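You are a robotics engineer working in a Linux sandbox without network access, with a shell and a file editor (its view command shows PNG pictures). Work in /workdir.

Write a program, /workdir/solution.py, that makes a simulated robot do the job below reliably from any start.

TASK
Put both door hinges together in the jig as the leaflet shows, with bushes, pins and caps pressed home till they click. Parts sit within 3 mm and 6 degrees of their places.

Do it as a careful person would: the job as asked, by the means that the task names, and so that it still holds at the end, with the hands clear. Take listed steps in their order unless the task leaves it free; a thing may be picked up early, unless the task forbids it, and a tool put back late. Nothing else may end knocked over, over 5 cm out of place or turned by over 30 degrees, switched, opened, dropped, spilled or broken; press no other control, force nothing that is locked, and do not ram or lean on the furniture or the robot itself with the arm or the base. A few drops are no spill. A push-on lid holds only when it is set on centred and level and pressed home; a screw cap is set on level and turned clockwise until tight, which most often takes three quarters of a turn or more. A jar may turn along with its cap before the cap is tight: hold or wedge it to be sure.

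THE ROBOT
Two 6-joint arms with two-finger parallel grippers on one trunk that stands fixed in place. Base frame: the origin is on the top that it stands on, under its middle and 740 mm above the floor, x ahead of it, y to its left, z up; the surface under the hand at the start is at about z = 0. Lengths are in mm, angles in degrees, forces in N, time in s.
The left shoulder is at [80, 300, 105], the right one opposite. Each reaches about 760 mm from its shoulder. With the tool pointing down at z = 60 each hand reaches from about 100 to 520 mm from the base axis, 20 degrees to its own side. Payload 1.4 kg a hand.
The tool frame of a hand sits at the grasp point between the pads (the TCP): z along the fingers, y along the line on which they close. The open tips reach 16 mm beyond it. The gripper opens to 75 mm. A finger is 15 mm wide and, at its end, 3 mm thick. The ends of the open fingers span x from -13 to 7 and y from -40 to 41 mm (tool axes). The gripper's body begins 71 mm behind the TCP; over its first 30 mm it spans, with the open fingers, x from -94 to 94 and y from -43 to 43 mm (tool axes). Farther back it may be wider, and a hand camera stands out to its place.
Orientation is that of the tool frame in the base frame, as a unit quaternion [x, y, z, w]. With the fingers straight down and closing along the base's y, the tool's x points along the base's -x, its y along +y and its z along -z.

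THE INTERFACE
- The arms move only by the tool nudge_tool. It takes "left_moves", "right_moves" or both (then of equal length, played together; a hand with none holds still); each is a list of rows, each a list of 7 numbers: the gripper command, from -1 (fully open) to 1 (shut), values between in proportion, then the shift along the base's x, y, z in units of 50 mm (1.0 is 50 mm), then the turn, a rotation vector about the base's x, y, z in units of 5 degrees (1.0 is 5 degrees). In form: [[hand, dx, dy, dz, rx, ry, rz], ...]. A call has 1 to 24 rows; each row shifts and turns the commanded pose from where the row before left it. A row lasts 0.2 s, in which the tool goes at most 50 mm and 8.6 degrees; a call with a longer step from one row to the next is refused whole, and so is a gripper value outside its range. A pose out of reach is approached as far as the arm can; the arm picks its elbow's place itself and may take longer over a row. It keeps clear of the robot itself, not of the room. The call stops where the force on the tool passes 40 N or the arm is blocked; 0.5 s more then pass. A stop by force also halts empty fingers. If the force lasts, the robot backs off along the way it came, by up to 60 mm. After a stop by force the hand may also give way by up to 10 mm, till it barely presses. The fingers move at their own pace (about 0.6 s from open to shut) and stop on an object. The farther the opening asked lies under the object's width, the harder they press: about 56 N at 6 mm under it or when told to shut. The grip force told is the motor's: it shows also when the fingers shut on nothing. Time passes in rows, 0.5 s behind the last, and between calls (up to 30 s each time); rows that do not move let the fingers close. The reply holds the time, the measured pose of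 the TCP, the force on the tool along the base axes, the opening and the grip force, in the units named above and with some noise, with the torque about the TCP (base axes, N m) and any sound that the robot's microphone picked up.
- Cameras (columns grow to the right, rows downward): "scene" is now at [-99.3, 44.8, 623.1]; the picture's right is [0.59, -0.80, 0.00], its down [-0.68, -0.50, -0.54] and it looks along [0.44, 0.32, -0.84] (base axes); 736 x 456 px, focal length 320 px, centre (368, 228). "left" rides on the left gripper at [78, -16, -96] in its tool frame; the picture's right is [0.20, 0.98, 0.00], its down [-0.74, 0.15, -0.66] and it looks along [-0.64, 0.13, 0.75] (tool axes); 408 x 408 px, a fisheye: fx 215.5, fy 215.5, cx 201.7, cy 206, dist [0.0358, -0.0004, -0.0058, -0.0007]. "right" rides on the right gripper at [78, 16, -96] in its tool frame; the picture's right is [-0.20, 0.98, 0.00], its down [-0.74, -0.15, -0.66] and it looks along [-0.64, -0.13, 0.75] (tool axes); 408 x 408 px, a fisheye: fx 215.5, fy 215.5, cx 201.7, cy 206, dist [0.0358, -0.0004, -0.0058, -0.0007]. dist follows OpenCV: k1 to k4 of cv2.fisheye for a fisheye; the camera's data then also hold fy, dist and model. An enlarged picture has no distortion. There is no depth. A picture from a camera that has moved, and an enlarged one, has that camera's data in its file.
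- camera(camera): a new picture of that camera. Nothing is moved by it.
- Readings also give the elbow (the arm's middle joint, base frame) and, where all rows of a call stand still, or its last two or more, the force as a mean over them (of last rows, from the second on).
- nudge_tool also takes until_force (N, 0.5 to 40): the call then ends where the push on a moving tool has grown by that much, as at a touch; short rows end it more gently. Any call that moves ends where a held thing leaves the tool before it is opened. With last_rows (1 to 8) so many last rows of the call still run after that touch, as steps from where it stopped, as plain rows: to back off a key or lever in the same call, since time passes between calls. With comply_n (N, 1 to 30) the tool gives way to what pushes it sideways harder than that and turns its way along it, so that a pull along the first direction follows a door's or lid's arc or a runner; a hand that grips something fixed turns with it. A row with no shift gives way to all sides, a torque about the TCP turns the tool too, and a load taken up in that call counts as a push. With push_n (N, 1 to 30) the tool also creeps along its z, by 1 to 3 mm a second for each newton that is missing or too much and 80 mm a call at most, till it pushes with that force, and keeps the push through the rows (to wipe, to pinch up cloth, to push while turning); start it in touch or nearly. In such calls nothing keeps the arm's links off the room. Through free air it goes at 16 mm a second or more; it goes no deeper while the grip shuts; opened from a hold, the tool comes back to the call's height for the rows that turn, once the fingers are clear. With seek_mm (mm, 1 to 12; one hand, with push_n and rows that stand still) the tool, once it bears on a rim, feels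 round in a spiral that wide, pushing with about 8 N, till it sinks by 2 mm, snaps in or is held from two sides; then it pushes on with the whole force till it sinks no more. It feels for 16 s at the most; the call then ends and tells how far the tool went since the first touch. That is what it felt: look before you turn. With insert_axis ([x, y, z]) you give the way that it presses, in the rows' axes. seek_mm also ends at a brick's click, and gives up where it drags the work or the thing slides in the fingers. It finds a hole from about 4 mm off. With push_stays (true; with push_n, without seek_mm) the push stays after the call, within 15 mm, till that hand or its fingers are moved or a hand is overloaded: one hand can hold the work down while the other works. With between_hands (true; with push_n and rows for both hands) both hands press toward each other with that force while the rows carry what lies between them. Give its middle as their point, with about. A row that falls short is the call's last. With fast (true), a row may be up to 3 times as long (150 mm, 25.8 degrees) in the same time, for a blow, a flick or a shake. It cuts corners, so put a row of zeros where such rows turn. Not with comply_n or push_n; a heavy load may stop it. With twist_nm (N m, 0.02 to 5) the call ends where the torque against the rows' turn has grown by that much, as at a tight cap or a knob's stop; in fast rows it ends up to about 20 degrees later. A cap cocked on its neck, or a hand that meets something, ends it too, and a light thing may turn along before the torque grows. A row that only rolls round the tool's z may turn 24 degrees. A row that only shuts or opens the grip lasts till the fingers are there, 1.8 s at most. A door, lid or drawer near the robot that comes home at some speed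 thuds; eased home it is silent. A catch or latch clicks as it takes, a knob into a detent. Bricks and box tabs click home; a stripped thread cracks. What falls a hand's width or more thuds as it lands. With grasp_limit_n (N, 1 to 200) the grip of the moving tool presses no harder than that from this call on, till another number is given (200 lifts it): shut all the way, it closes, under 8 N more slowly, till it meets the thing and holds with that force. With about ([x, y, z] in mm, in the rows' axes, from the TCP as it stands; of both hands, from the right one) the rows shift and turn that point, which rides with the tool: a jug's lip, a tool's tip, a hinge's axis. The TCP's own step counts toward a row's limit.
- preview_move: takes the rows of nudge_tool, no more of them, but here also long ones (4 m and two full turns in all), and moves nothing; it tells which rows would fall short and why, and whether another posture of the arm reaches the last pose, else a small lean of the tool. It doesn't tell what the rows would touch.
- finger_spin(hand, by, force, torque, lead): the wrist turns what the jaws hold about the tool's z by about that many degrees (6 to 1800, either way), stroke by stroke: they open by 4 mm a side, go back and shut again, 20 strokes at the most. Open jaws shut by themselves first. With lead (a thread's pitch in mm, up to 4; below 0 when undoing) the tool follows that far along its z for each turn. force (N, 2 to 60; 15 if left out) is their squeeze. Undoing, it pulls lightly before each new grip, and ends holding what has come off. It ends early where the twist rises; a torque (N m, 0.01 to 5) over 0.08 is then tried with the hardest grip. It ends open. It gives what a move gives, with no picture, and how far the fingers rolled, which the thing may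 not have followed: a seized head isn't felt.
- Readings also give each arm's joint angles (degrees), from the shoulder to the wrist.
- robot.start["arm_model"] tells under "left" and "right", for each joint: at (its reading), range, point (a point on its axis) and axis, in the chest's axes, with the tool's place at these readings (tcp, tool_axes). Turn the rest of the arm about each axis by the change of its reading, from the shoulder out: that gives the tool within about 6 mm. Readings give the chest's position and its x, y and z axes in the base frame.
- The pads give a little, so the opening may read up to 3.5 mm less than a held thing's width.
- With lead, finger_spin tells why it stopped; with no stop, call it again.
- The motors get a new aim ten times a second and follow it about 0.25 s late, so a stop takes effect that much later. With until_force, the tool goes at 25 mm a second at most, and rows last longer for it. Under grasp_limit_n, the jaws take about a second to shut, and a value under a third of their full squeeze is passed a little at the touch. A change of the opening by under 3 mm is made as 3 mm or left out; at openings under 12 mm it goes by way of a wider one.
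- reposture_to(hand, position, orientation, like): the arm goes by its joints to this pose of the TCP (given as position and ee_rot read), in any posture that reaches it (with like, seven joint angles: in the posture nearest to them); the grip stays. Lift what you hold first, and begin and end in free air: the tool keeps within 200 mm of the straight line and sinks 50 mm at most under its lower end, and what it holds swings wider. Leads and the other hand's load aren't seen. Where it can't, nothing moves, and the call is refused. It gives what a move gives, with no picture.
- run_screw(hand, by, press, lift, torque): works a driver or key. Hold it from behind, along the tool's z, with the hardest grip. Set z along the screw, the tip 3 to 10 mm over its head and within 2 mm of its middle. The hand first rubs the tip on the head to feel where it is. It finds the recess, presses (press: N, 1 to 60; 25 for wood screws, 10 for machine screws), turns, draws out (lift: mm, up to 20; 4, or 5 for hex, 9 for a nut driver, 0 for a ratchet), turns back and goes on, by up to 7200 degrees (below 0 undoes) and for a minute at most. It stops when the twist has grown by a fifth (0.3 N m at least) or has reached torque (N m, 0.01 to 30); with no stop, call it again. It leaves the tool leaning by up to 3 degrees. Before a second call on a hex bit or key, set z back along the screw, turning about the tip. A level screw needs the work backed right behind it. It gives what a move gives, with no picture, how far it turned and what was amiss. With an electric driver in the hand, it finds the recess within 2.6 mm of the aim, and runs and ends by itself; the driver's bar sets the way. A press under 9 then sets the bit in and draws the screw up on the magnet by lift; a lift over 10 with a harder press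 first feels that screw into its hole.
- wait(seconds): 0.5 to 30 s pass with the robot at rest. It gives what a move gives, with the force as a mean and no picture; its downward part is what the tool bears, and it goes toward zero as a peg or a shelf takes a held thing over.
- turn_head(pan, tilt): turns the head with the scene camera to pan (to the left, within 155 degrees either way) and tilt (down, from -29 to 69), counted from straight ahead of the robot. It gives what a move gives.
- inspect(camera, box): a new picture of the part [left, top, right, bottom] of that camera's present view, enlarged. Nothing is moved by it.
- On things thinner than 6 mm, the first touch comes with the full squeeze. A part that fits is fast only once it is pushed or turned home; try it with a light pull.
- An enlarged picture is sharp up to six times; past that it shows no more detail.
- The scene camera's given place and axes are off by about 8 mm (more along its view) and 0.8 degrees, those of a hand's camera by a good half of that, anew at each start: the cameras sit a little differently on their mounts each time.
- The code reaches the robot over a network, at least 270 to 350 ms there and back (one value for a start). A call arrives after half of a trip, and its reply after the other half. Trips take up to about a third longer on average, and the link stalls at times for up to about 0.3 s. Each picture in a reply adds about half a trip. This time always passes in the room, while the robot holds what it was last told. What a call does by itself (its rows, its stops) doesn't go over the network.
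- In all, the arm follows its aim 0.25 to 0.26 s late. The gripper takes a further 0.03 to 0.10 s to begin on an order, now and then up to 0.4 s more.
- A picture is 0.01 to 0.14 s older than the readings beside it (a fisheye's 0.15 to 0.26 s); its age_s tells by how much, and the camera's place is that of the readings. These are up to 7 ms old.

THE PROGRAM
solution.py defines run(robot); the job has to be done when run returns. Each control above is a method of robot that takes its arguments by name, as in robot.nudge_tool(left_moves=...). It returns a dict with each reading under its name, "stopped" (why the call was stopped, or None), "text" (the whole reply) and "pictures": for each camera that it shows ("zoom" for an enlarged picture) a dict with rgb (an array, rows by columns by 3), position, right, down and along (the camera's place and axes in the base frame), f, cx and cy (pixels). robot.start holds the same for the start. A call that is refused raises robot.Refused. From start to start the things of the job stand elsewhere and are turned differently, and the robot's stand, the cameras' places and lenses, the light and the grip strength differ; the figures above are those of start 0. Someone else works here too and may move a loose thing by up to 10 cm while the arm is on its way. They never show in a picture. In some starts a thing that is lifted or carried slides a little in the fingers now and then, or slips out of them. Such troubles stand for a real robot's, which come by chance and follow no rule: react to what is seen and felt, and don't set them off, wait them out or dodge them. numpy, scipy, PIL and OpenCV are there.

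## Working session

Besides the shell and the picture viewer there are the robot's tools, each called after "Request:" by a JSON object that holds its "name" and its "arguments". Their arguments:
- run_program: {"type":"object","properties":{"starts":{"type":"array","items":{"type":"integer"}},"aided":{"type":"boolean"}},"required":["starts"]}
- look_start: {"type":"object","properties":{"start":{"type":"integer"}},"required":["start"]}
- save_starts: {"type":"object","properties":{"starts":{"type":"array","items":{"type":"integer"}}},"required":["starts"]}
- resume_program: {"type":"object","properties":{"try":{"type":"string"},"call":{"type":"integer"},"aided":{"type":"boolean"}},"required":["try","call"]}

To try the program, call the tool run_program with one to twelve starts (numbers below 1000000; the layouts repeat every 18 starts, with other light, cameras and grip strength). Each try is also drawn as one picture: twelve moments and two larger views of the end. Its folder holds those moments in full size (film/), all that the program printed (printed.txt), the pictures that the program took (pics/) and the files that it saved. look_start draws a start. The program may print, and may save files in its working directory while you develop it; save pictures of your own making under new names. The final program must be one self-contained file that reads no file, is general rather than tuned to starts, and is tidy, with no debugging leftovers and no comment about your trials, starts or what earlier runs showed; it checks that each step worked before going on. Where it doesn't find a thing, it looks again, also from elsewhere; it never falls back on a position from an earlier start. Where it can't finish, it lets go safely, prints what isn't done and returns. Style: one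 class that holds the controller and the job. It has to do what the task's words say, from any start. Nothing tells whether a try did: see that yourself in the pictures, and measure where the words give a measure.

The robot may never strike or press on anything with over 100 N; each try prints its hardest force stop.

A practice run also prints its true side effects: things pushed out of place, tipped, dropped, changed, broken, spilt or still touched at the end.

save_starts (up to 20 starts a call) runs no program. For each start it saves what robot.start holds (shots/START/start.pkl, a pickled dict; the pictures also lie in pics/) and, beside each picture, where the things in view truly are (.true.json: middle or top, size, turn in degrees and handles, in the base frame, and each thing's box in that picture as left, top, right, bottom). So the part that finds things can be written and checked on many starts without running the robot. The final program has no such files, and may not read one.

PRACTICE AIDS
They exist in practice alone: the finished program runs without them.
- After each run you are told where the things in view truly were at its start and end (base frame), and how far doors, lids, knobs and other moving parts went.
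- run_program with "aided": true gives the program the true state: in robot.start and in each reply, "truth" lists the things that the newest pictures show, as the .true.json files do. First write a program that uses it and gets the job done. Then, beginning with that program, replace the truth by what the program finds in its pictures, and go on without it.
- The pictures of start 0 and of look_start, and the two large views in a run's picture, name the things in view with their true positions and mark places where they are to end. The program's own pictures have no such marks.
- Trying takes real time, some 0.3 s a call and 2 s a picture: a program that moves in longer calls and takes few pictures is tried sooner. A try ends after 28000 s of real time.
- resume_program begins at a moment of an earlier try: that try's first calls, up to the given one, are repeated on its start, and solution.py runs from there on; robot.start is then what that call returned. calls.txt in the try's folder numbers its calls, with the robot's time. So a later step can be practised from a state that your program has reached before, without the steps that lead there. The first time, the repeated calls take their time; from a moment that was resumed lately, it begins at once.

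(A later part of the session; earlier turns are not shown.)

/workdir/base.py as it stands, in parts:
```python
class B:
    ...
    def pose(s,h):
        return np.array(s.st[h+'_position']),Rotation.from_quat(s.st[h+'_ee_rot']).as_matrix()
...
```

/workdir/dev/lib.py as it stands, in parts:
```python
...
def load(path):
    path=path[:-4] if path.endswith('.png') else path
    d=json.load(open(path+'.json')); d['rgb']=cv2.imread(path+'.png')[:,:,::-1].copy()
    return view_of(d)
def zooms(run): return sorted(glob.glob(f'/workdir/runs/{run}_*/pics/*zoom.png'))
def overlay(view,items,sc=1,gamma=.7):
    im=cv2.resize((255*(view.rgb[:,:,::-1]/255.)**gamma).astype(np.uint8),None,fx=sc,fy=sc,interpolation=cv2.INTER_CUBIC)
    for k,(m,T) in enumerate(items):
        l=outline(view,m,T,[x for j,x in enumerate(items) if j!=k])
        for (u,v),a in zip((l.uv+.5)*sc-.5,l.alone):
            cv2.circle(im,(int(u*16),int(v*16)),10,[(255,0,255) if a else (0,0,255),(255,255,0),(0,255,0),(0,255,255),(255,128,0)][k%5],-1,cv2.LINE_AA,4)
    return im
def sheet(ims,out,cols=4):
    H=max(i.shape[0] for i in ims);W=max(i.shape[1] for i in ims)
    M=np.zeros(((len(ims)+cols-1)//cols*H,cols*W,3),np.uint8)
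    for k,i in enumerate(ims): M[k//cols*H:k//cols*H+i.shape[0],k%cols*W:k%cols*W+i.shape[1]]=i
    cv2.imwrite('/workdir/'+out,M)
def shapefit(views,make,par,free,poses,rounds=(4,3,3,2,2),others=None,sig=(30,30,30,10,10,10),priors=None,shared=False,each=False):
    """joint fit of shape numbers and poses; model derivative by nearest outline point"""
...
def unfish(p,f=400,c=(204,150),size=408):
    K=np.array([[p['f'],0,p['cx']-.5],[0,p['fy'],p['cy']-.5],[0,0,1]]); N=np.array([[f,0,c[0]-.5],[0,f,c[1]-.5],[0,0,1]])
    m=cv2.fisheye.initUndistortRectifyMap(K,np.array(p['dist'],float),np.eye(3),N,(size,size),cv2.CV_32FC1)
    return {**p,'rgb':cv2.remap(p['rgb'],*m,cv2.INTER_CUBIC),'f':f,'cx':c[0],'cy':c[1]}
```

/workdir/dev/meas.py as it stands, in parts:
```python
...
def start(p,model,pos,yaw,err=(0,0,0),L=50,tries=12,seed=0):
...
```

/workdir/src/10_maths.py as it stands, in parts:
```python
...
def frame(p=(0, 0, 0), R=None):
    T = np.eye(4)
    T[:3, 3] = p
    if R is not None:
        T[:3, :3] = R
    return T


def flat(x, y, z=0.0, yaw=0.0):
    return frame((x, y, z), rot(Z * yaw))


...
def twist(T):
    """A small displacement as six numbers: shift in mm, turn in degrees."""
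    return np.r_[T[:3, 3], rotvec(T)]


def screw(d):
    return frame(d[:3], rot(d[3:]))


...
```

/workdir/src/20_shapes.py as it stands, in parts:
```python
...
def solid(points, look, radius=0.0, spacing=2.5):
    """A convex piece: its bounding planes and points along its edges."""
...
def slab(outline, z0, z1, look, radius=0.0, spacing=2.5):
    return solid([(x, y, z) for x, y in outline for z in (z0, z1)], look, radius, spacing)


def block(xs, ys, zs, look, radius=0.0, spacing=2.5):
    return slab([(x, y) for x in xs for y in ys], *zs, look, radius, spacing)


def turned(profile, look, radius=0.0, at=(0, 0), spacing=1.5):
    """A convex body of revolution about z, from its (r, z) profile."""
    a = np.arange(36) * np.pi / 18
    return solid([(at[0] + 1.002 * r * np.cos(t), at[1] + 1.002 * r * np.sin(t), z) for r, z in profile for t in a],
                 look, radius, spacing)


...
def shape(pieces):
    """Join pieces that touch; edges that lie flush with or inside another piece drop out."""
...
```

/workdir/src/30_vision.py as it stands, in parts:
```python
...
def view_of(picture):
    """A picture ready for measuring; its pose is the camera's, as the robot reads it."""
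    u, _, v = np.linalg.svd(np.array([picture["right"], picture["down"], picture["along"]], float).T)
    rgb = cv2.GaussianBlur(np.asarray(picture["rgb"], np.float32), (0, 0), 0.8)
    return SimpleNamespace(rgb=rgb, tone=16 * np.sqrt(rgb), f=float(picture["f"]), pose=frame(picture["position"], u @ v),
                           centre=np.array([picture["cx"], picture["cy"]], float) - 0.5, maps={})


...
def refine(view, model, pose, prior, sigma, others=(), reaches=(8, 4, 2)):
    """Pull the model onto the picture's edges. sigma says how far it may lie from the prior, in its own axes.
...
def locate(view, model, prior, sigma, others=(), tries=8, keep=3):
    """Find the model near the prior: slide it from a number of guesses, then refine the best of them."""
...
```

View /workdir/view/a.png

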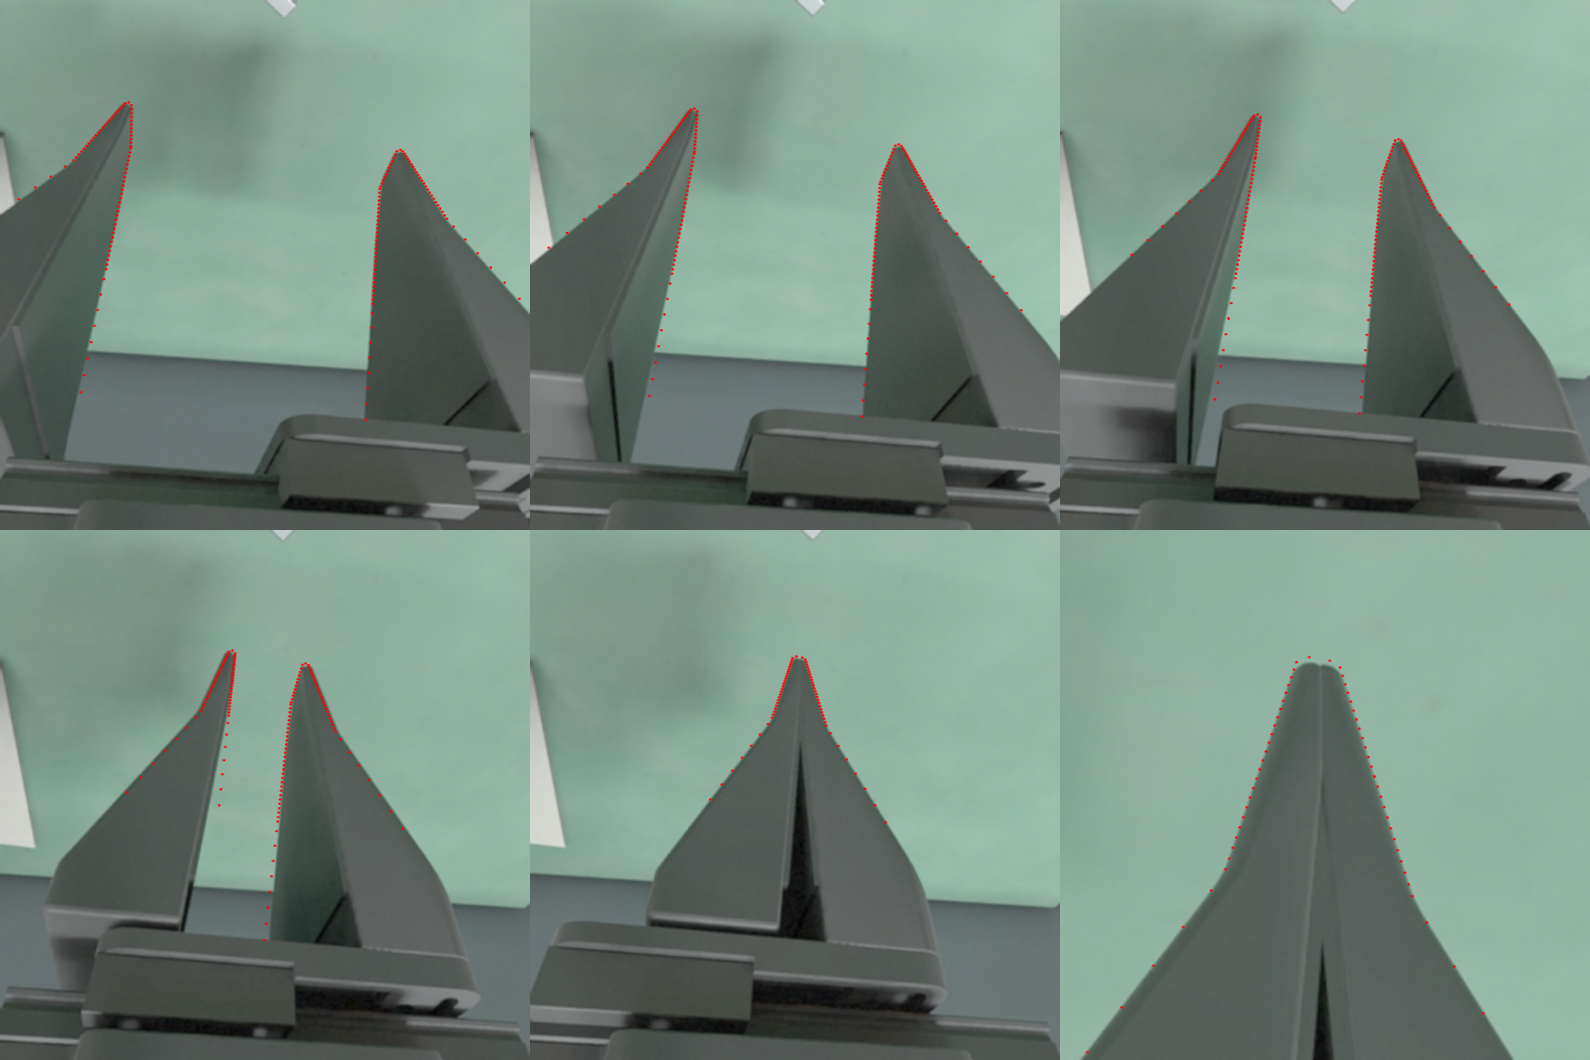

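```bash
cd /workdir; cat > dev/m_fing.py <<'E'
from lib import *
fs=zooms('007')[13:19]; V=[load(f) for f in fs]; W=[75,56,38.1,19,0,0]
C=screw(np.array([78.1,-16.2,-95.8,-34.38,-27.97,74.70]))
def fing(q,w):
    S=[]
    for s in(-1,1):
        sec=lambda z,x0,x1,y0,y:[(x,s*(w/2+yy),z) for x in(x0,x1) for yy in (y0,y)]
        k=(q['zk']-16)/(-50-16); mix=lambda a,b:q[a]+(q[b]-q[a])*k
        a=sec(16,q['xt0'],q['xt1'],q['it'],q['yt']); b=sec(q['zk'],mix('xt0','xr0'),mix('xt1','xr1'),mix('it','ir'),q['yk']); c=sec(-50,q['xr0'],q['xr1'],q['ir'],q['yr'])
        S+=[solid(a+b,'dark',q['r'],.7),solid(b+c,'dark',q['r'],4)]
    m=shape(S); m.sharp[:]=False; k=m.P[:,2]>-40
    for n in 'P T A B radius hole sharp inner look'.split(): setattr(m,n,getattr(m,n)[k])
    return m
par=dict(xt0=-6,xt1=4.7,yt=1.9,zk=-12,yk=6.6,xr0=-58,xr1=7.5,yr=19,r=.6,it=-.3,ir=2)
if __name__=='__main__':
    T=inv(C)@frame((2.3,-1.8,-1.7))
    par,P=shapefit(V,lambda q,n:fing(q,W[n]),par,['xt0','yt','zk','yk','xr0','xr1','yr','it','ir'],[T]*6,rounds=(6,6,4,4,3,3,2,2,2,2),shared=True,each=True,sig=(10,10,10,.01,.01,.01))
    print(twist(C@P[0])); pickle.dump(par,open('fing.pkl','wb'))
    sheet([overlay(V[i],[(fing(par,W[i]),P[i])],1.,.5) for i in (0,2,3,5)],'view/a.png',4)
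    m=fing(par,75)
    for h in ('left','right'):
      D=[]
      for s in range(18):
        d=pickle.load(open(f'/workdir/shots/{s}/start.pkl','rb')); v=view_of(unfish(d['pictures'][h]))
        T=frame(d[h+'_position'],Rotation.from_quat(d[h+'_ee_rot']).as_matrix()); Cn=inv(T)@v.pose
        f=locate(v,m,inv(Cn),(4,4,4,.4,.4,.4)); D.append(np.r_[twist(Cn@f.pose),f.found,twist(Cn)])
      D=np.array(D); print(D[:,:7]); g=D[:,6]>.6; print('mean',D[g].mean(0),'\nsd',D[g].std(0),'\nmed',np.median(D,0))
E
cd dev; python3 m_fing.py
```

```text
rms 0.37 xt0=-9.32~0.11 yt=1.83~0.01 zk=-11.91~0.13 yk=6.47~0.03 xr0=-65.79~0.26 xr1=7.01~0.10 yr=21.60~0.09 it=-0.56~0.02 ir=2.03~0.04
[ 2.61 -1.75 -1.53 -0.1   0.06 -0.24]
[[ 0.88  3.35 -0.72 -0.8   0.17 -0.35  0.82]
 [ 2.66 -2.14 -1.06 -0.42  0.34 -0.62  0.83]
 [-0.06  1.45  1.34 -0.79  0.57 -0.41  0.84]
 [12.4  -0.14  2.75 -0.34  0.63 -0.07  0.46]
 [-4.19  0.09 -7.38 -0.38  0.01 -0.6   0.8 ]
 [ 8.42  0.98 -1.56 -0.36  0.37 -0.64  0.79]
 [ 2.65 -1.49  3.2   0.19 -0.27 -0.24  0.64]
 [-3.99  3.84  6.   -0.58  0.57 -0.89  0.84]
 [ 3.07 -1.88  0.13 -0.52 -0.07 -1.02  0.76]
 [ 2.76 -4.11 -3.23 -0.45  0.05 -0.6   0.78]
 [-7.02 -2.41  5.68 -0.41  0.05 -0.56  0.86]
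 [ 3.52  0.07 -3.98 -0.18  0.69 -0.35  0.81]
 [-0.63  1.95  1.05 -1.39  0.3  -1.01  0.7 ]
 [ 6.1  -3.2   3.18  0.01  0.32 -0.36  0.48]
 [ 2.28  1.83  0.97 -0.66  0.37 -0.41  0.79]
 [ 6.63  2.24 -1.9  -0.7   0.45 -0.93  0.78]
 [ 1.2  -2.   -5.88 -0.61 -0.06 -0.84  0.8 ]
 [ 4.34  0.62  1.05  0.2   0.64 -0.09  0.42]]
mean [  1.21   0.12  -0.49  -0.54   0.24  -0.63   0.79  78.12 -16.1  -95.43 -34.32 -27.95  74.72] 
sd [3.89 2.28 3.67 0.33 0.27 0.25 0.05 0.32 0.28 0.28 0.06 0.06 0.06] 
med [  2.66   0.08   0.55  -0.43   0.33  -0.58   0.79  78.15 -16.17 -95.49 -34.34 -27.94  74.72]
[[ 5.06 -2.58 -2.5   0.44  0.26  0.82  0.76]
 [-4.49 -3.47 -7.66  0.98  0.3   0.87  0.8 ]
 [ 5.01  7.88 -2.1  -0.06  0.72  0.58  0.71]
 [-1.06  1.34 -6.    0.21  0.21 -0.91  0.74]
 [ 4.96  0.87 -7.01  0.43 -0.02  0.41  0.78]
 [ 2.26  1.01  5.57  0.88  0.78  0.36  0.76]
 [ 6.26  2.33 -3.92  0.48  0.02 -0.33  0.77]
 [-2.46 -1.15  3.4   0.39  0.31  0.55  0.79]
 [ 0.47  3.41 -2.25  0.26  0.66  0.22  0.81]
 [ 4.02 -1.22 -4.65  1.46  0.19  0.25  0.72]
 [ 5.61  1.64 -4.31  0.71  0.73 -0.35  0.79]
 [ 5.13 -2.65  1.68  0.64  0.48  0.66  0.75]
 [-3.71 -2.18  3.45  0.5   0.52  0.77  0.85]
 [ 5.44 -0.41 -2.25  0.8  -0.13  1.05  0.79]
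 [-3.57  1.04 -3.17  0.37  0.22  0.79  0.77]
 [ 0.22  2.37 -6.87  0.26  0.22  0.35  0.82]
 [ 4.    2.15 -3.47  0.27 -0.09  0.93  0.67]
 [ 8.29  6.32 -3.37  0.13  0.51 -0.21  0.81]]
mean [  2.3    0.93  -2.52   0.51   0.33   0.38   0.77  78.13  16.14 -96.25 -29.5  -36.25  96.81] 
sd [3.85 2.93 3.68 0.35 0.28 0.51 0.04 0.26 0.31 0.17 0.05 0.08 0.05] 
med [  4.01   1.03  -3.27   0.43   0.28   0.48   0.78  78.07  16.12 -96.23 -29.49 -36.24  96.81]
```

View /workdir/view/a.png

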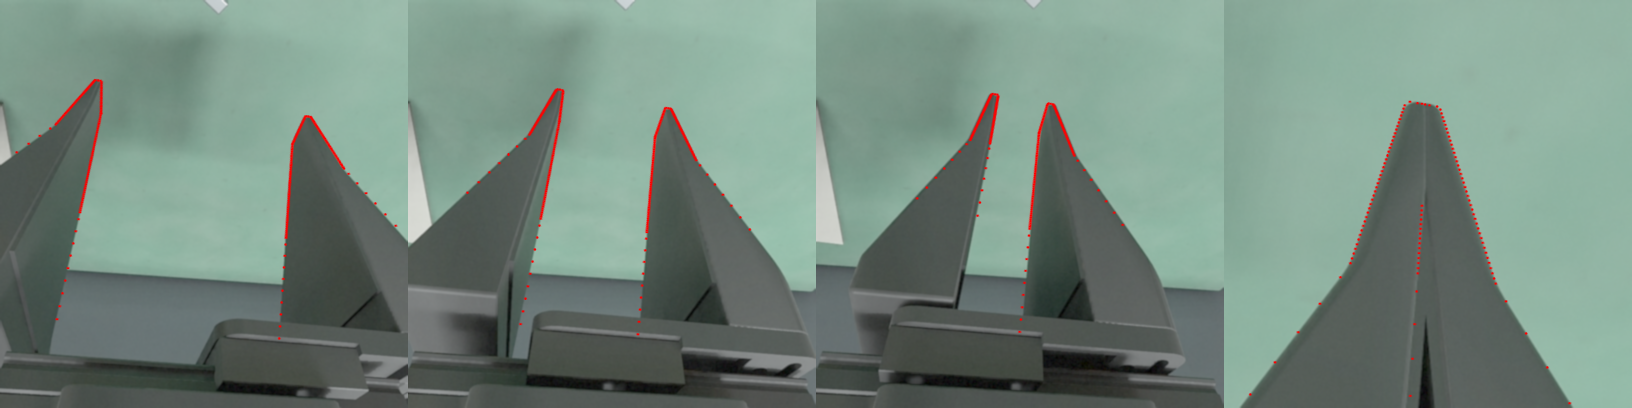

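```bash
cd /workdir; cat > dev/m_small.py <<'E'
from lib import *
def bush(q): return shape([turned([(q['rs']-q['c'],0),(q['rs'],q['c']),(q['rs'],q['h']-q['t'])],'brass'),turned([(11,q['h']-q['t']),(11,q['h'])],'brass',q['rr']),rim((0,0,q['h']),q['rh'],Z,'brass')])
def pin(q): return shape([turned([(q['rs'],17),(q['rs'],54-q['t'])],'steel'),turned([(9,54-q['t']),(9,54-q['c']),(9-q['c'],54)],'steel'),rim((0,0,17),q['rh'],Z,'steel')])
def roller(q): return shape([turned([(12,0),(12,q['h'])],'blue',q['rr']),rim((0,0,q['h']),q['rh'],Z,'blue')])
def cap(q): return shape([turned([(q['r0'],0),(8,q['h'])],'red',q['rr'])])
fs=zooms('010'); f7=zooms('007')[19:23]
spec=[(bush,dict(rs=6.8,c=.3,h=28.4,t=2.4,rr=.3,rh=6.2),['rs','t','rh','h'],(304,-364,22)),
(pin,dict(rs=4.8,t=10,c=1.3,rh=6.3),['rs','t','c','rh'],(329,-407,5)),
(roller,dict(h=12,rr=.4,rh=5.3),['h','rh'],(279,-320,22)),
(cap,dict(r0=8,h=12,rr=.3),['r0','h'],(254,-277,22))]
ims=[]
for k,(mk,par,free,p) in enumerate(spec):
    V=[load(f) for f in (fs[k],fs[k+5],fs[k+10],f7[k])]; W=flat(*p); m=mk(par); F=[]
    for v in V:
        f=locate(v,m,inv(v.pose)@W,(8,8,8,1.5,1.5,.1),tries=12); F.append(f); print(mk.__name__,'%.2f'%f.found,twist(inv(W)@v.pose@f.pose))
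    par,P=shapefit(V,mk,par,free,[f.pose for f in F],rounds=(6,4,4,3,3,3),sig=(30,30,30,5,5,.1))
    for v,T in zip(V,P): ims.append(overlay(v,[(mk(par),T)])); print('   %.2f'%refine(v,mk(par),T,T,(9,)*6,reaches=(2,)).found,twist(inv(W)@v.pose@T))
sheet(ims,'view/a.png',4)
E
cd dev; python3 m_small.py
```

```text
bush 0.76 [ 8.51  0.13  8.7  -0.48  0.39  0.01]
bush 0.65 [ 1.02 -4.69  4.78  1.51  0.67  0.  ]
bush 0.66 [8.44 9.4  2.8  0.79 0.68 0.  ]
bush 0.66 [ 7.55 -2.66  4.13  1.33  0.66  0.  ]
rms 0.33 rs=6.99~0.01 t=2.20~0.03 rh=6.06~0.01 h=28.64~0.07
   0.77 [10.3   0.82  7.54 -0.05 -0.77  0.  ]
   0.65 [ 1.32 -5.46  4.21  0.15  0.14  0.01]
   0.34 [ 8.85  9.69  2.5   1.42 -0.23 -0.  ]
   0.71 [ 8.09 -2.96  3.67  0.73 -0.31  0.  ]
pin 0.61 [10.36 -1.07  7.81 -0.56 -1.61 -0.  ]
pin 0.60 [ 0.41 -6.69  4.58  0.08  0.63  0.  ]
pin 0.57 [ 8.26  8.16  2.12  1.26  0.34 -0.  ]
pin 0.56 [ 7.58 -4.03  4.38 -0.18 -0.45 -0.  ]
rms 0.26 rs=5.13~0.01 t=10.72~0.04 c=1.50~0.01 rh=6.69~0.02
   0.78 [11.21 -0.15  7.32  0.   -1.13  0.01]
   0.78 [ 1.11 -6.99  4.47  0.09  0.02  0.01]
   0.79 [ 8.92  8.24  2.26  1.27 -0.35 -0.01]
   0.74 [ 8.03 -3.52  4.02  0.6  -0.39  0.  ]
roller 0.66 [ 9.05  1.02  7.45 -0.76 -0.27 -0.  ]
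roller 0.62 [ 0.13 -6.    4.92 -0.62  0.42 -0.01]
roller 0.63 [ 7.53  8.86  3.16 -0.71  1.2   0.  ]
roller 0.58 [ 7.14 -2.15  4.33  1.44  2.32 -0.  ]
rms 0.29 h=12.27~0.03 rh=5.10~0.01
   0.77 [ 9.7   1.41  6.77 -0.23 -0.07 -0.  ]
   0.71 [ 0.15 -6.02  4.5   1.35  1.51 -0.04]
   0.70 [ 7.73  9.24  2.39 -0.19  0.94 -0.  ]
   0.66 [ 7.53 -2.19  3.59  1.39  1.8  -0.01]
cap 0.69 [ 8.33  2.21  6.94  0.83 -1.74 -0.  ]
cap 0.73 [-0.35 -6.08  3.82 -0.75 -0.08  0.  ]
cap 0.72 [ 6.9   8.95  3.18  2.29 -0.31 -0.  ]
cap 0.80 [ 6.34 -2.1   4.18  0.27 -0.56 -0.  ]
rms 0.33 r0=7.90~0.02 h=11.75~0.04
   0.54 [ 7.72  1.98  7.57  0.9  -1.46  0.  ]
   0.81 [-0.91 -5.15  5.11 -0.15  0.31  0.03]
   0.74 [ 6.55  8.37  4.18  1.53  0.15 -0.01]
   0.77 [ 5.64 -1.92  5.27  0.56  0.29 -0.  ]
```

View /workdir/view/a.png

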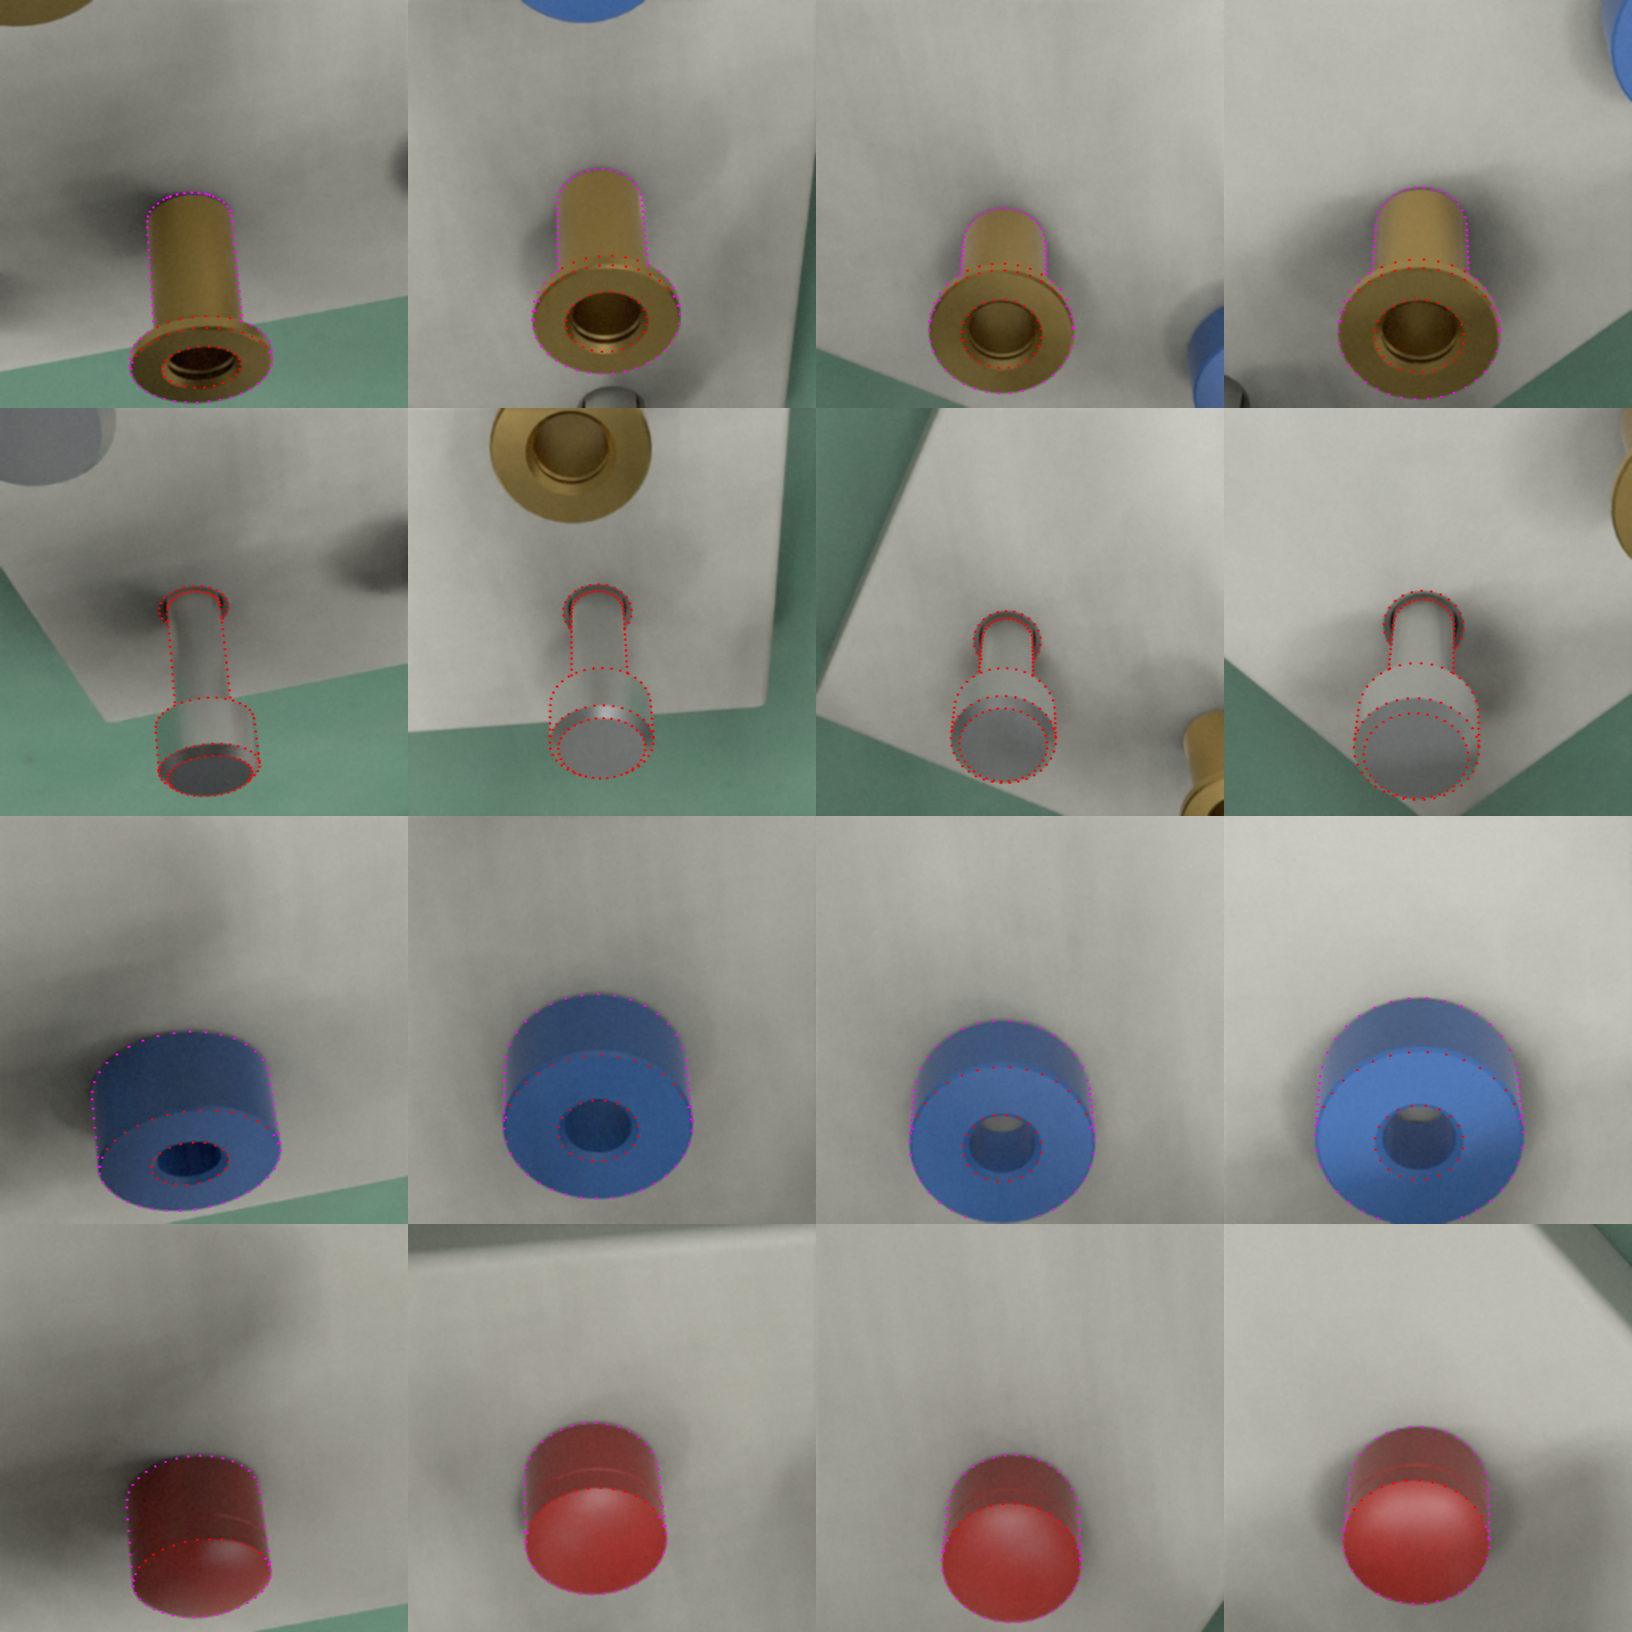

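```bash
cd /workdir; cat dev/m_body.py dev/m_fork.py | head -40; cat > dev/m_leaf.py <<'E'
from lib import *
def body(q):
    return shape([turned([(q['r'],0),(q['r'],30)],'steel',q['rk']),block((-q['n'],q['n']),(9,q['y0']),(q['nz0'],q['nz']),'steel',q['rr']),block((-29,29),(q['y0'],q['y1']),(0,44),'steel',q['rr']),
      rim((0,0,30),q['rh'],Z,'steel')]+[rim((s*q['hx'],y,q['hz']),q['hr'],n,'steel') for s in(-1,1) for y,n in((q['y0'],-Y),(q['y1'],Y))])
def fork(q):
    a=np.radians([0,22.5,45,67.5,90]); c=q['c']; w=q['w']
    o=[(s*(w-c+c*np.cos(t)),q['tip']-c+c*np.sin(t)) for s in(-1,1) for t in a]+[(-w,q['y1']),(w,q['y1'])]
    return shape([slab(o,0,q['t0'],'dark',q['rr']),slab(o,q['t1'],44,'dark',q['rr']),block((-w,w),(q['y0'],q['y1']),(0,44),'dark',q['rr'])]+[block((s*w,s*29),(q['y0'],q['y1']),(q['z0'],q['z1']),'dark',q['rr']) for s in(-1,1)]+
      [turned([(q['rs'],44),(q['rs'],64.4),(q['rs']-.6,65)],'steel',0,(0,q['sy']),1.0),rim((0,0,44),q['rh'],Z,'dark'),rim((0,0,q['t0']),q['rh'],Z,'dark')]+[rim((s*q['hx'],y,q['hz']),q['hr'],n,'dark') for s in(-1,1) for y,n in((q['y0'],-Y),(q['y1'],Y))])
th=pickle.load(open('layouts.pkl','rb'))[1]['things']; print([(t['name'],t['centre'],t['yaw'],t['size']) for t in th if 'leaf' in t['name']])
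ims=[]
for mk,par,free,fs,name,off in [(body,dict(r=12.9,rk=.3,n=7.2,nz0=0,nz=29.7,y0=45.8,y1=51.9,rr=.5,rh=8.25,hx=19.3,hz=31.4,hr=4.6),'r n nz y0 y1 rh hx hz hr rr'.split(),zooms('008')[:8],'body leaf',-19.5),
   (fork,dict(c=8,w=15,tip=14,y0=-50.2,y1=-45.2,t0=5,t1=39,z0=8.4,z1=44,rr=.4,rs=4,sy=-28.2,rh=6.15,hx=21,hz=26.2,hr=4.3),'c w tip y0 y1 t0 t1 z0 rs sy rh hx hz hr rr'.split(),zooms('007')[7:13]+[zooms('008')[8],zooms('008')[11]],'forked door leaf',18)]:
    V=[];F=[];Ws=[];m=mk(par)
    for f in fs:
        v=load(f); best=None
        for t in th:
            if t['name']==name:
                W=flat(*t['centre'][:2],0,t['yaw'])@frame((0,off,0)); g=locate(v,m,inv(v.pose)@W,(10,10,8,3,3,4),tries=12)
                if best is None or g.support>best[0].support: best=(g,W)
        print(f[-12:],'%.2f'%best[0].found,twist(inv(best[1])@v.pose@best[0].pose))
        if best[0].found>.35: V.append(v);F.append(best[0].pose)
    par,P=shapefit(V,mk,par,free,F,rounds=(4,4,3,3,2,2))
    print(['%.2f'%refine(v,mk(par),T,T,(9,)*6,reaches=(2,)).found for v,T in zip(V,P)])
    ims+=[overlay(v,[(mk(par),T)],1,.55) for v,T in zip(V,P)]
sheet(ims,'view/a.png',4)
E
cd dev; python3 m_leaf.py
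```

```text
from meas import *
import glob
def make(q):
    return dict(solids=[drum(0,0,q['r'],0,q['h']),box(-q['nw'],q['nw'],10,q['y0']+1,0,q['nh']),box(-29,29,q['y0'],q['y1'],0,q['H'])],
      rings=[((0,0,q['h']),q['ri'],2)]+[((s*q['hx'],y,q['hz']),q['hr'],1) for s in (-1,1) for y in (q['y0'],q['y1'])],
      lines=[((-q['nw'],q['y0'],q['nh']),(q['nw'],q['y0'],q['nh']))])
par=dict(r=12.8,h=30,nw=7,nh=30,y0=46,y1=52,H=44,ri=8.3,hx=19,hz=32,hr=4.5)
fs=sorted(glob.glob('runs/008_start1/pics/*zoom.png'))[:8]; pics=[load(f) for f in fs]
yaw=-125; pos=np.array([289,295,0])-rot([0,0,yaw])@[0,19.5,0]
X=[start(p,make(par),pos,yaw,(-1.5,4,3.8)) for p in pics]
par,X=bundle(pics,make,par,list(par),X,Ls=(4,3,3,2,2),shape_from=0)
draw(pics,make(par),X,'view/a.png'); report(pics,X,pos,yaw)
from meas import *
import glob
def lug(q,z0,z1):
    w,r,e=q['w'],q['cr'],q['e']; a=np.radians(np.linspace(0,90,7))
    out=[(-w,q['y0']),(w,q['y0'])]+[(w-r+r*np.cos(t),e-r+r*np.sin(t)) for t in a]+[(-w+r-r*np.sin(t),e-r+r*np.cos(t)) for t in a]
    s=prism(out,z0,z1); s['long']=(1,8,15); return s
def make(q):
    return dict(solids=[lug(q,0,q['t']),lug(q,q['z1'],q['z2']),box(-29,29,q['y1'],q['y0'],q['zp'],q['zq']),box(-q['w'],q['w'],q['y1'],q['y0'],0,q['zp']+1),drum(0,q['sy'],q['sr'],q['z2'],q['sz']-1)],
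      rings=[((0,0,z),q['hr'],2) for z in (q['t'],q['z2'])]+[((0,q['sy'],q['sz']),q['sr2'],2)]+[((s*q['hx'],y,q['hz']),q['pr'],1) for s in (-1,1) for y in (q['y0'],q['y1'])])
par=dict(w=15,cr=8,e=13.5,y0=-45.3,y1=-50.5,t=4,z1=39,z2=43,zp=8,zq=44,sy=-27,sr=4,sz=65,hr=6,sr2=3.2,hx=21,hz=26,pr=4.3)
fs=sorted(glob.glob('runs/007_start1/pics/*zoom.png'))[7:13]+[sorted(glob.glob('runs/008_start1/pics/*zoom.png'))[i] for i in (8,11)]; pics=[load(f) for f in fs]
yaw=-55; pos=np.array([152,156,0])-rot([0,0,yaw])@[0,-18,0]
X=[start(p,make(par),pos,yaw,(-1.5,4,3.8)) for p in pics]
par,X=bundle(pics,make,par,list(par),X,Ls=(6,5,4,3,3,2,2),shape_from=0)
draw(pics,make(par),X,'view/b.png'); report(pics,X,pos,yaw)
[('body leaf', [286.0, 191.0, 22.0], -93.0, [58.0, 65.0, 44.0]), ('forked door leaf', [26.0, 162.0, 33.0], -68.0, [58.0, 64.0, 65.0]), ('body leaf', [289.0, 295.0, 22.0], -125.0, [58.0, 65.0, 44.0]), ('forked door leaf', [152.0, 156.0, 33.0], -55.0, [58.0, 64.0, 65.0]), ('leaflet', [510.0, -56.0, 133.0], -95.0, [420.0, 193.0, 265.0])]
003_zoom.png 0.67 [ 8.87 -0.7  -1.19 -2.43 -4.01  4.33]
007_zoom.png 0.66 [ 8.35 -5.16 -1.4  -2.57 -2.98  3.82]
011_zoom.png 0.66 [ 5.58 -9.64 -2.97 -3.49 -1.56  3.52]
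014_zoom.png 0.75 [ 9.16 -4.34  2.15 -3.47 -3.59  3.3 ]
018_zoom.png 0.73 [ 6.76 -9.45 -1.63 -2.64 -2.08  4.12]
022_zoom.png 0.72 [ 8.13  1.46  2.71 -2.45 -3.78  4.39]
026_zoom.png 0.70 [ 3.88  2.63 -2.33 -0.33 -3.78  3.62]
030_zoom.png 0.68 [ 8.61  0.55 -5.6  -1.47 -4.3   3.34]
rms 0.22 r=12.81~0.01 n=7.25~0.01 nz=29.53~0.04 y0=45.59~0.03 y1=51.69~0.04 rh=8.16~0.01 hx=19.25~0.03 hz=31.12~0.04 hr=4.41~0.03 rr=-0.06~0.40
['0.70', '0.68', '0.72', '0.81', '0.71', '0.72', '0.78', '0.74']
031_zoom.png 0.75 [-9.17  0.77 -1.41 -2.35  2.43  4.2 ]
035_zoom.png 0.84 [-13.18   0.76  -1.36  -2.21   2.9    4.04]
038_zoom.png 0.78 [-17.24   2.66  -1.88  -2.02   3.34   3.98]
042_zoom.png 0.78 [-20.23   8.39  -3.41  -1.1    3.59   4.21]
046_zoom.png 0.78 [-15.76   1.86   4.28  -0.96   3.17   4.76]
050_zoom.png 0.77 [-4.98 -0.96  3.36 -1.78  2.99  4.72]
035_zoom.png 0.78 [-9.33 -0.94 -5.93 -3.5   2.93  3.21]
046_zoom.png 0.84 [-10.96  15.74  -0.24  -0.11   1.37   3.88]
rms 0.21 c=7.76~0.06 w=15.00~0.01 tip=14.00~0.03 y0=-50.00~0.04 y1=-45.37~0.04 t0=4.83~0.05 t1=39.12~0.04 z0=8.30~0.06 rs=4.01~0.01 sy=-28.11~0.03 rh=6.11~0.01 hx=21.01~0.04 hz=26.46~0.06 hr=4.39~0.03 rr=0.54~0.04
['0.78', '0.86', '0.79', '0.81', '0.77', '0.72', '0.85', '0.87']
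```

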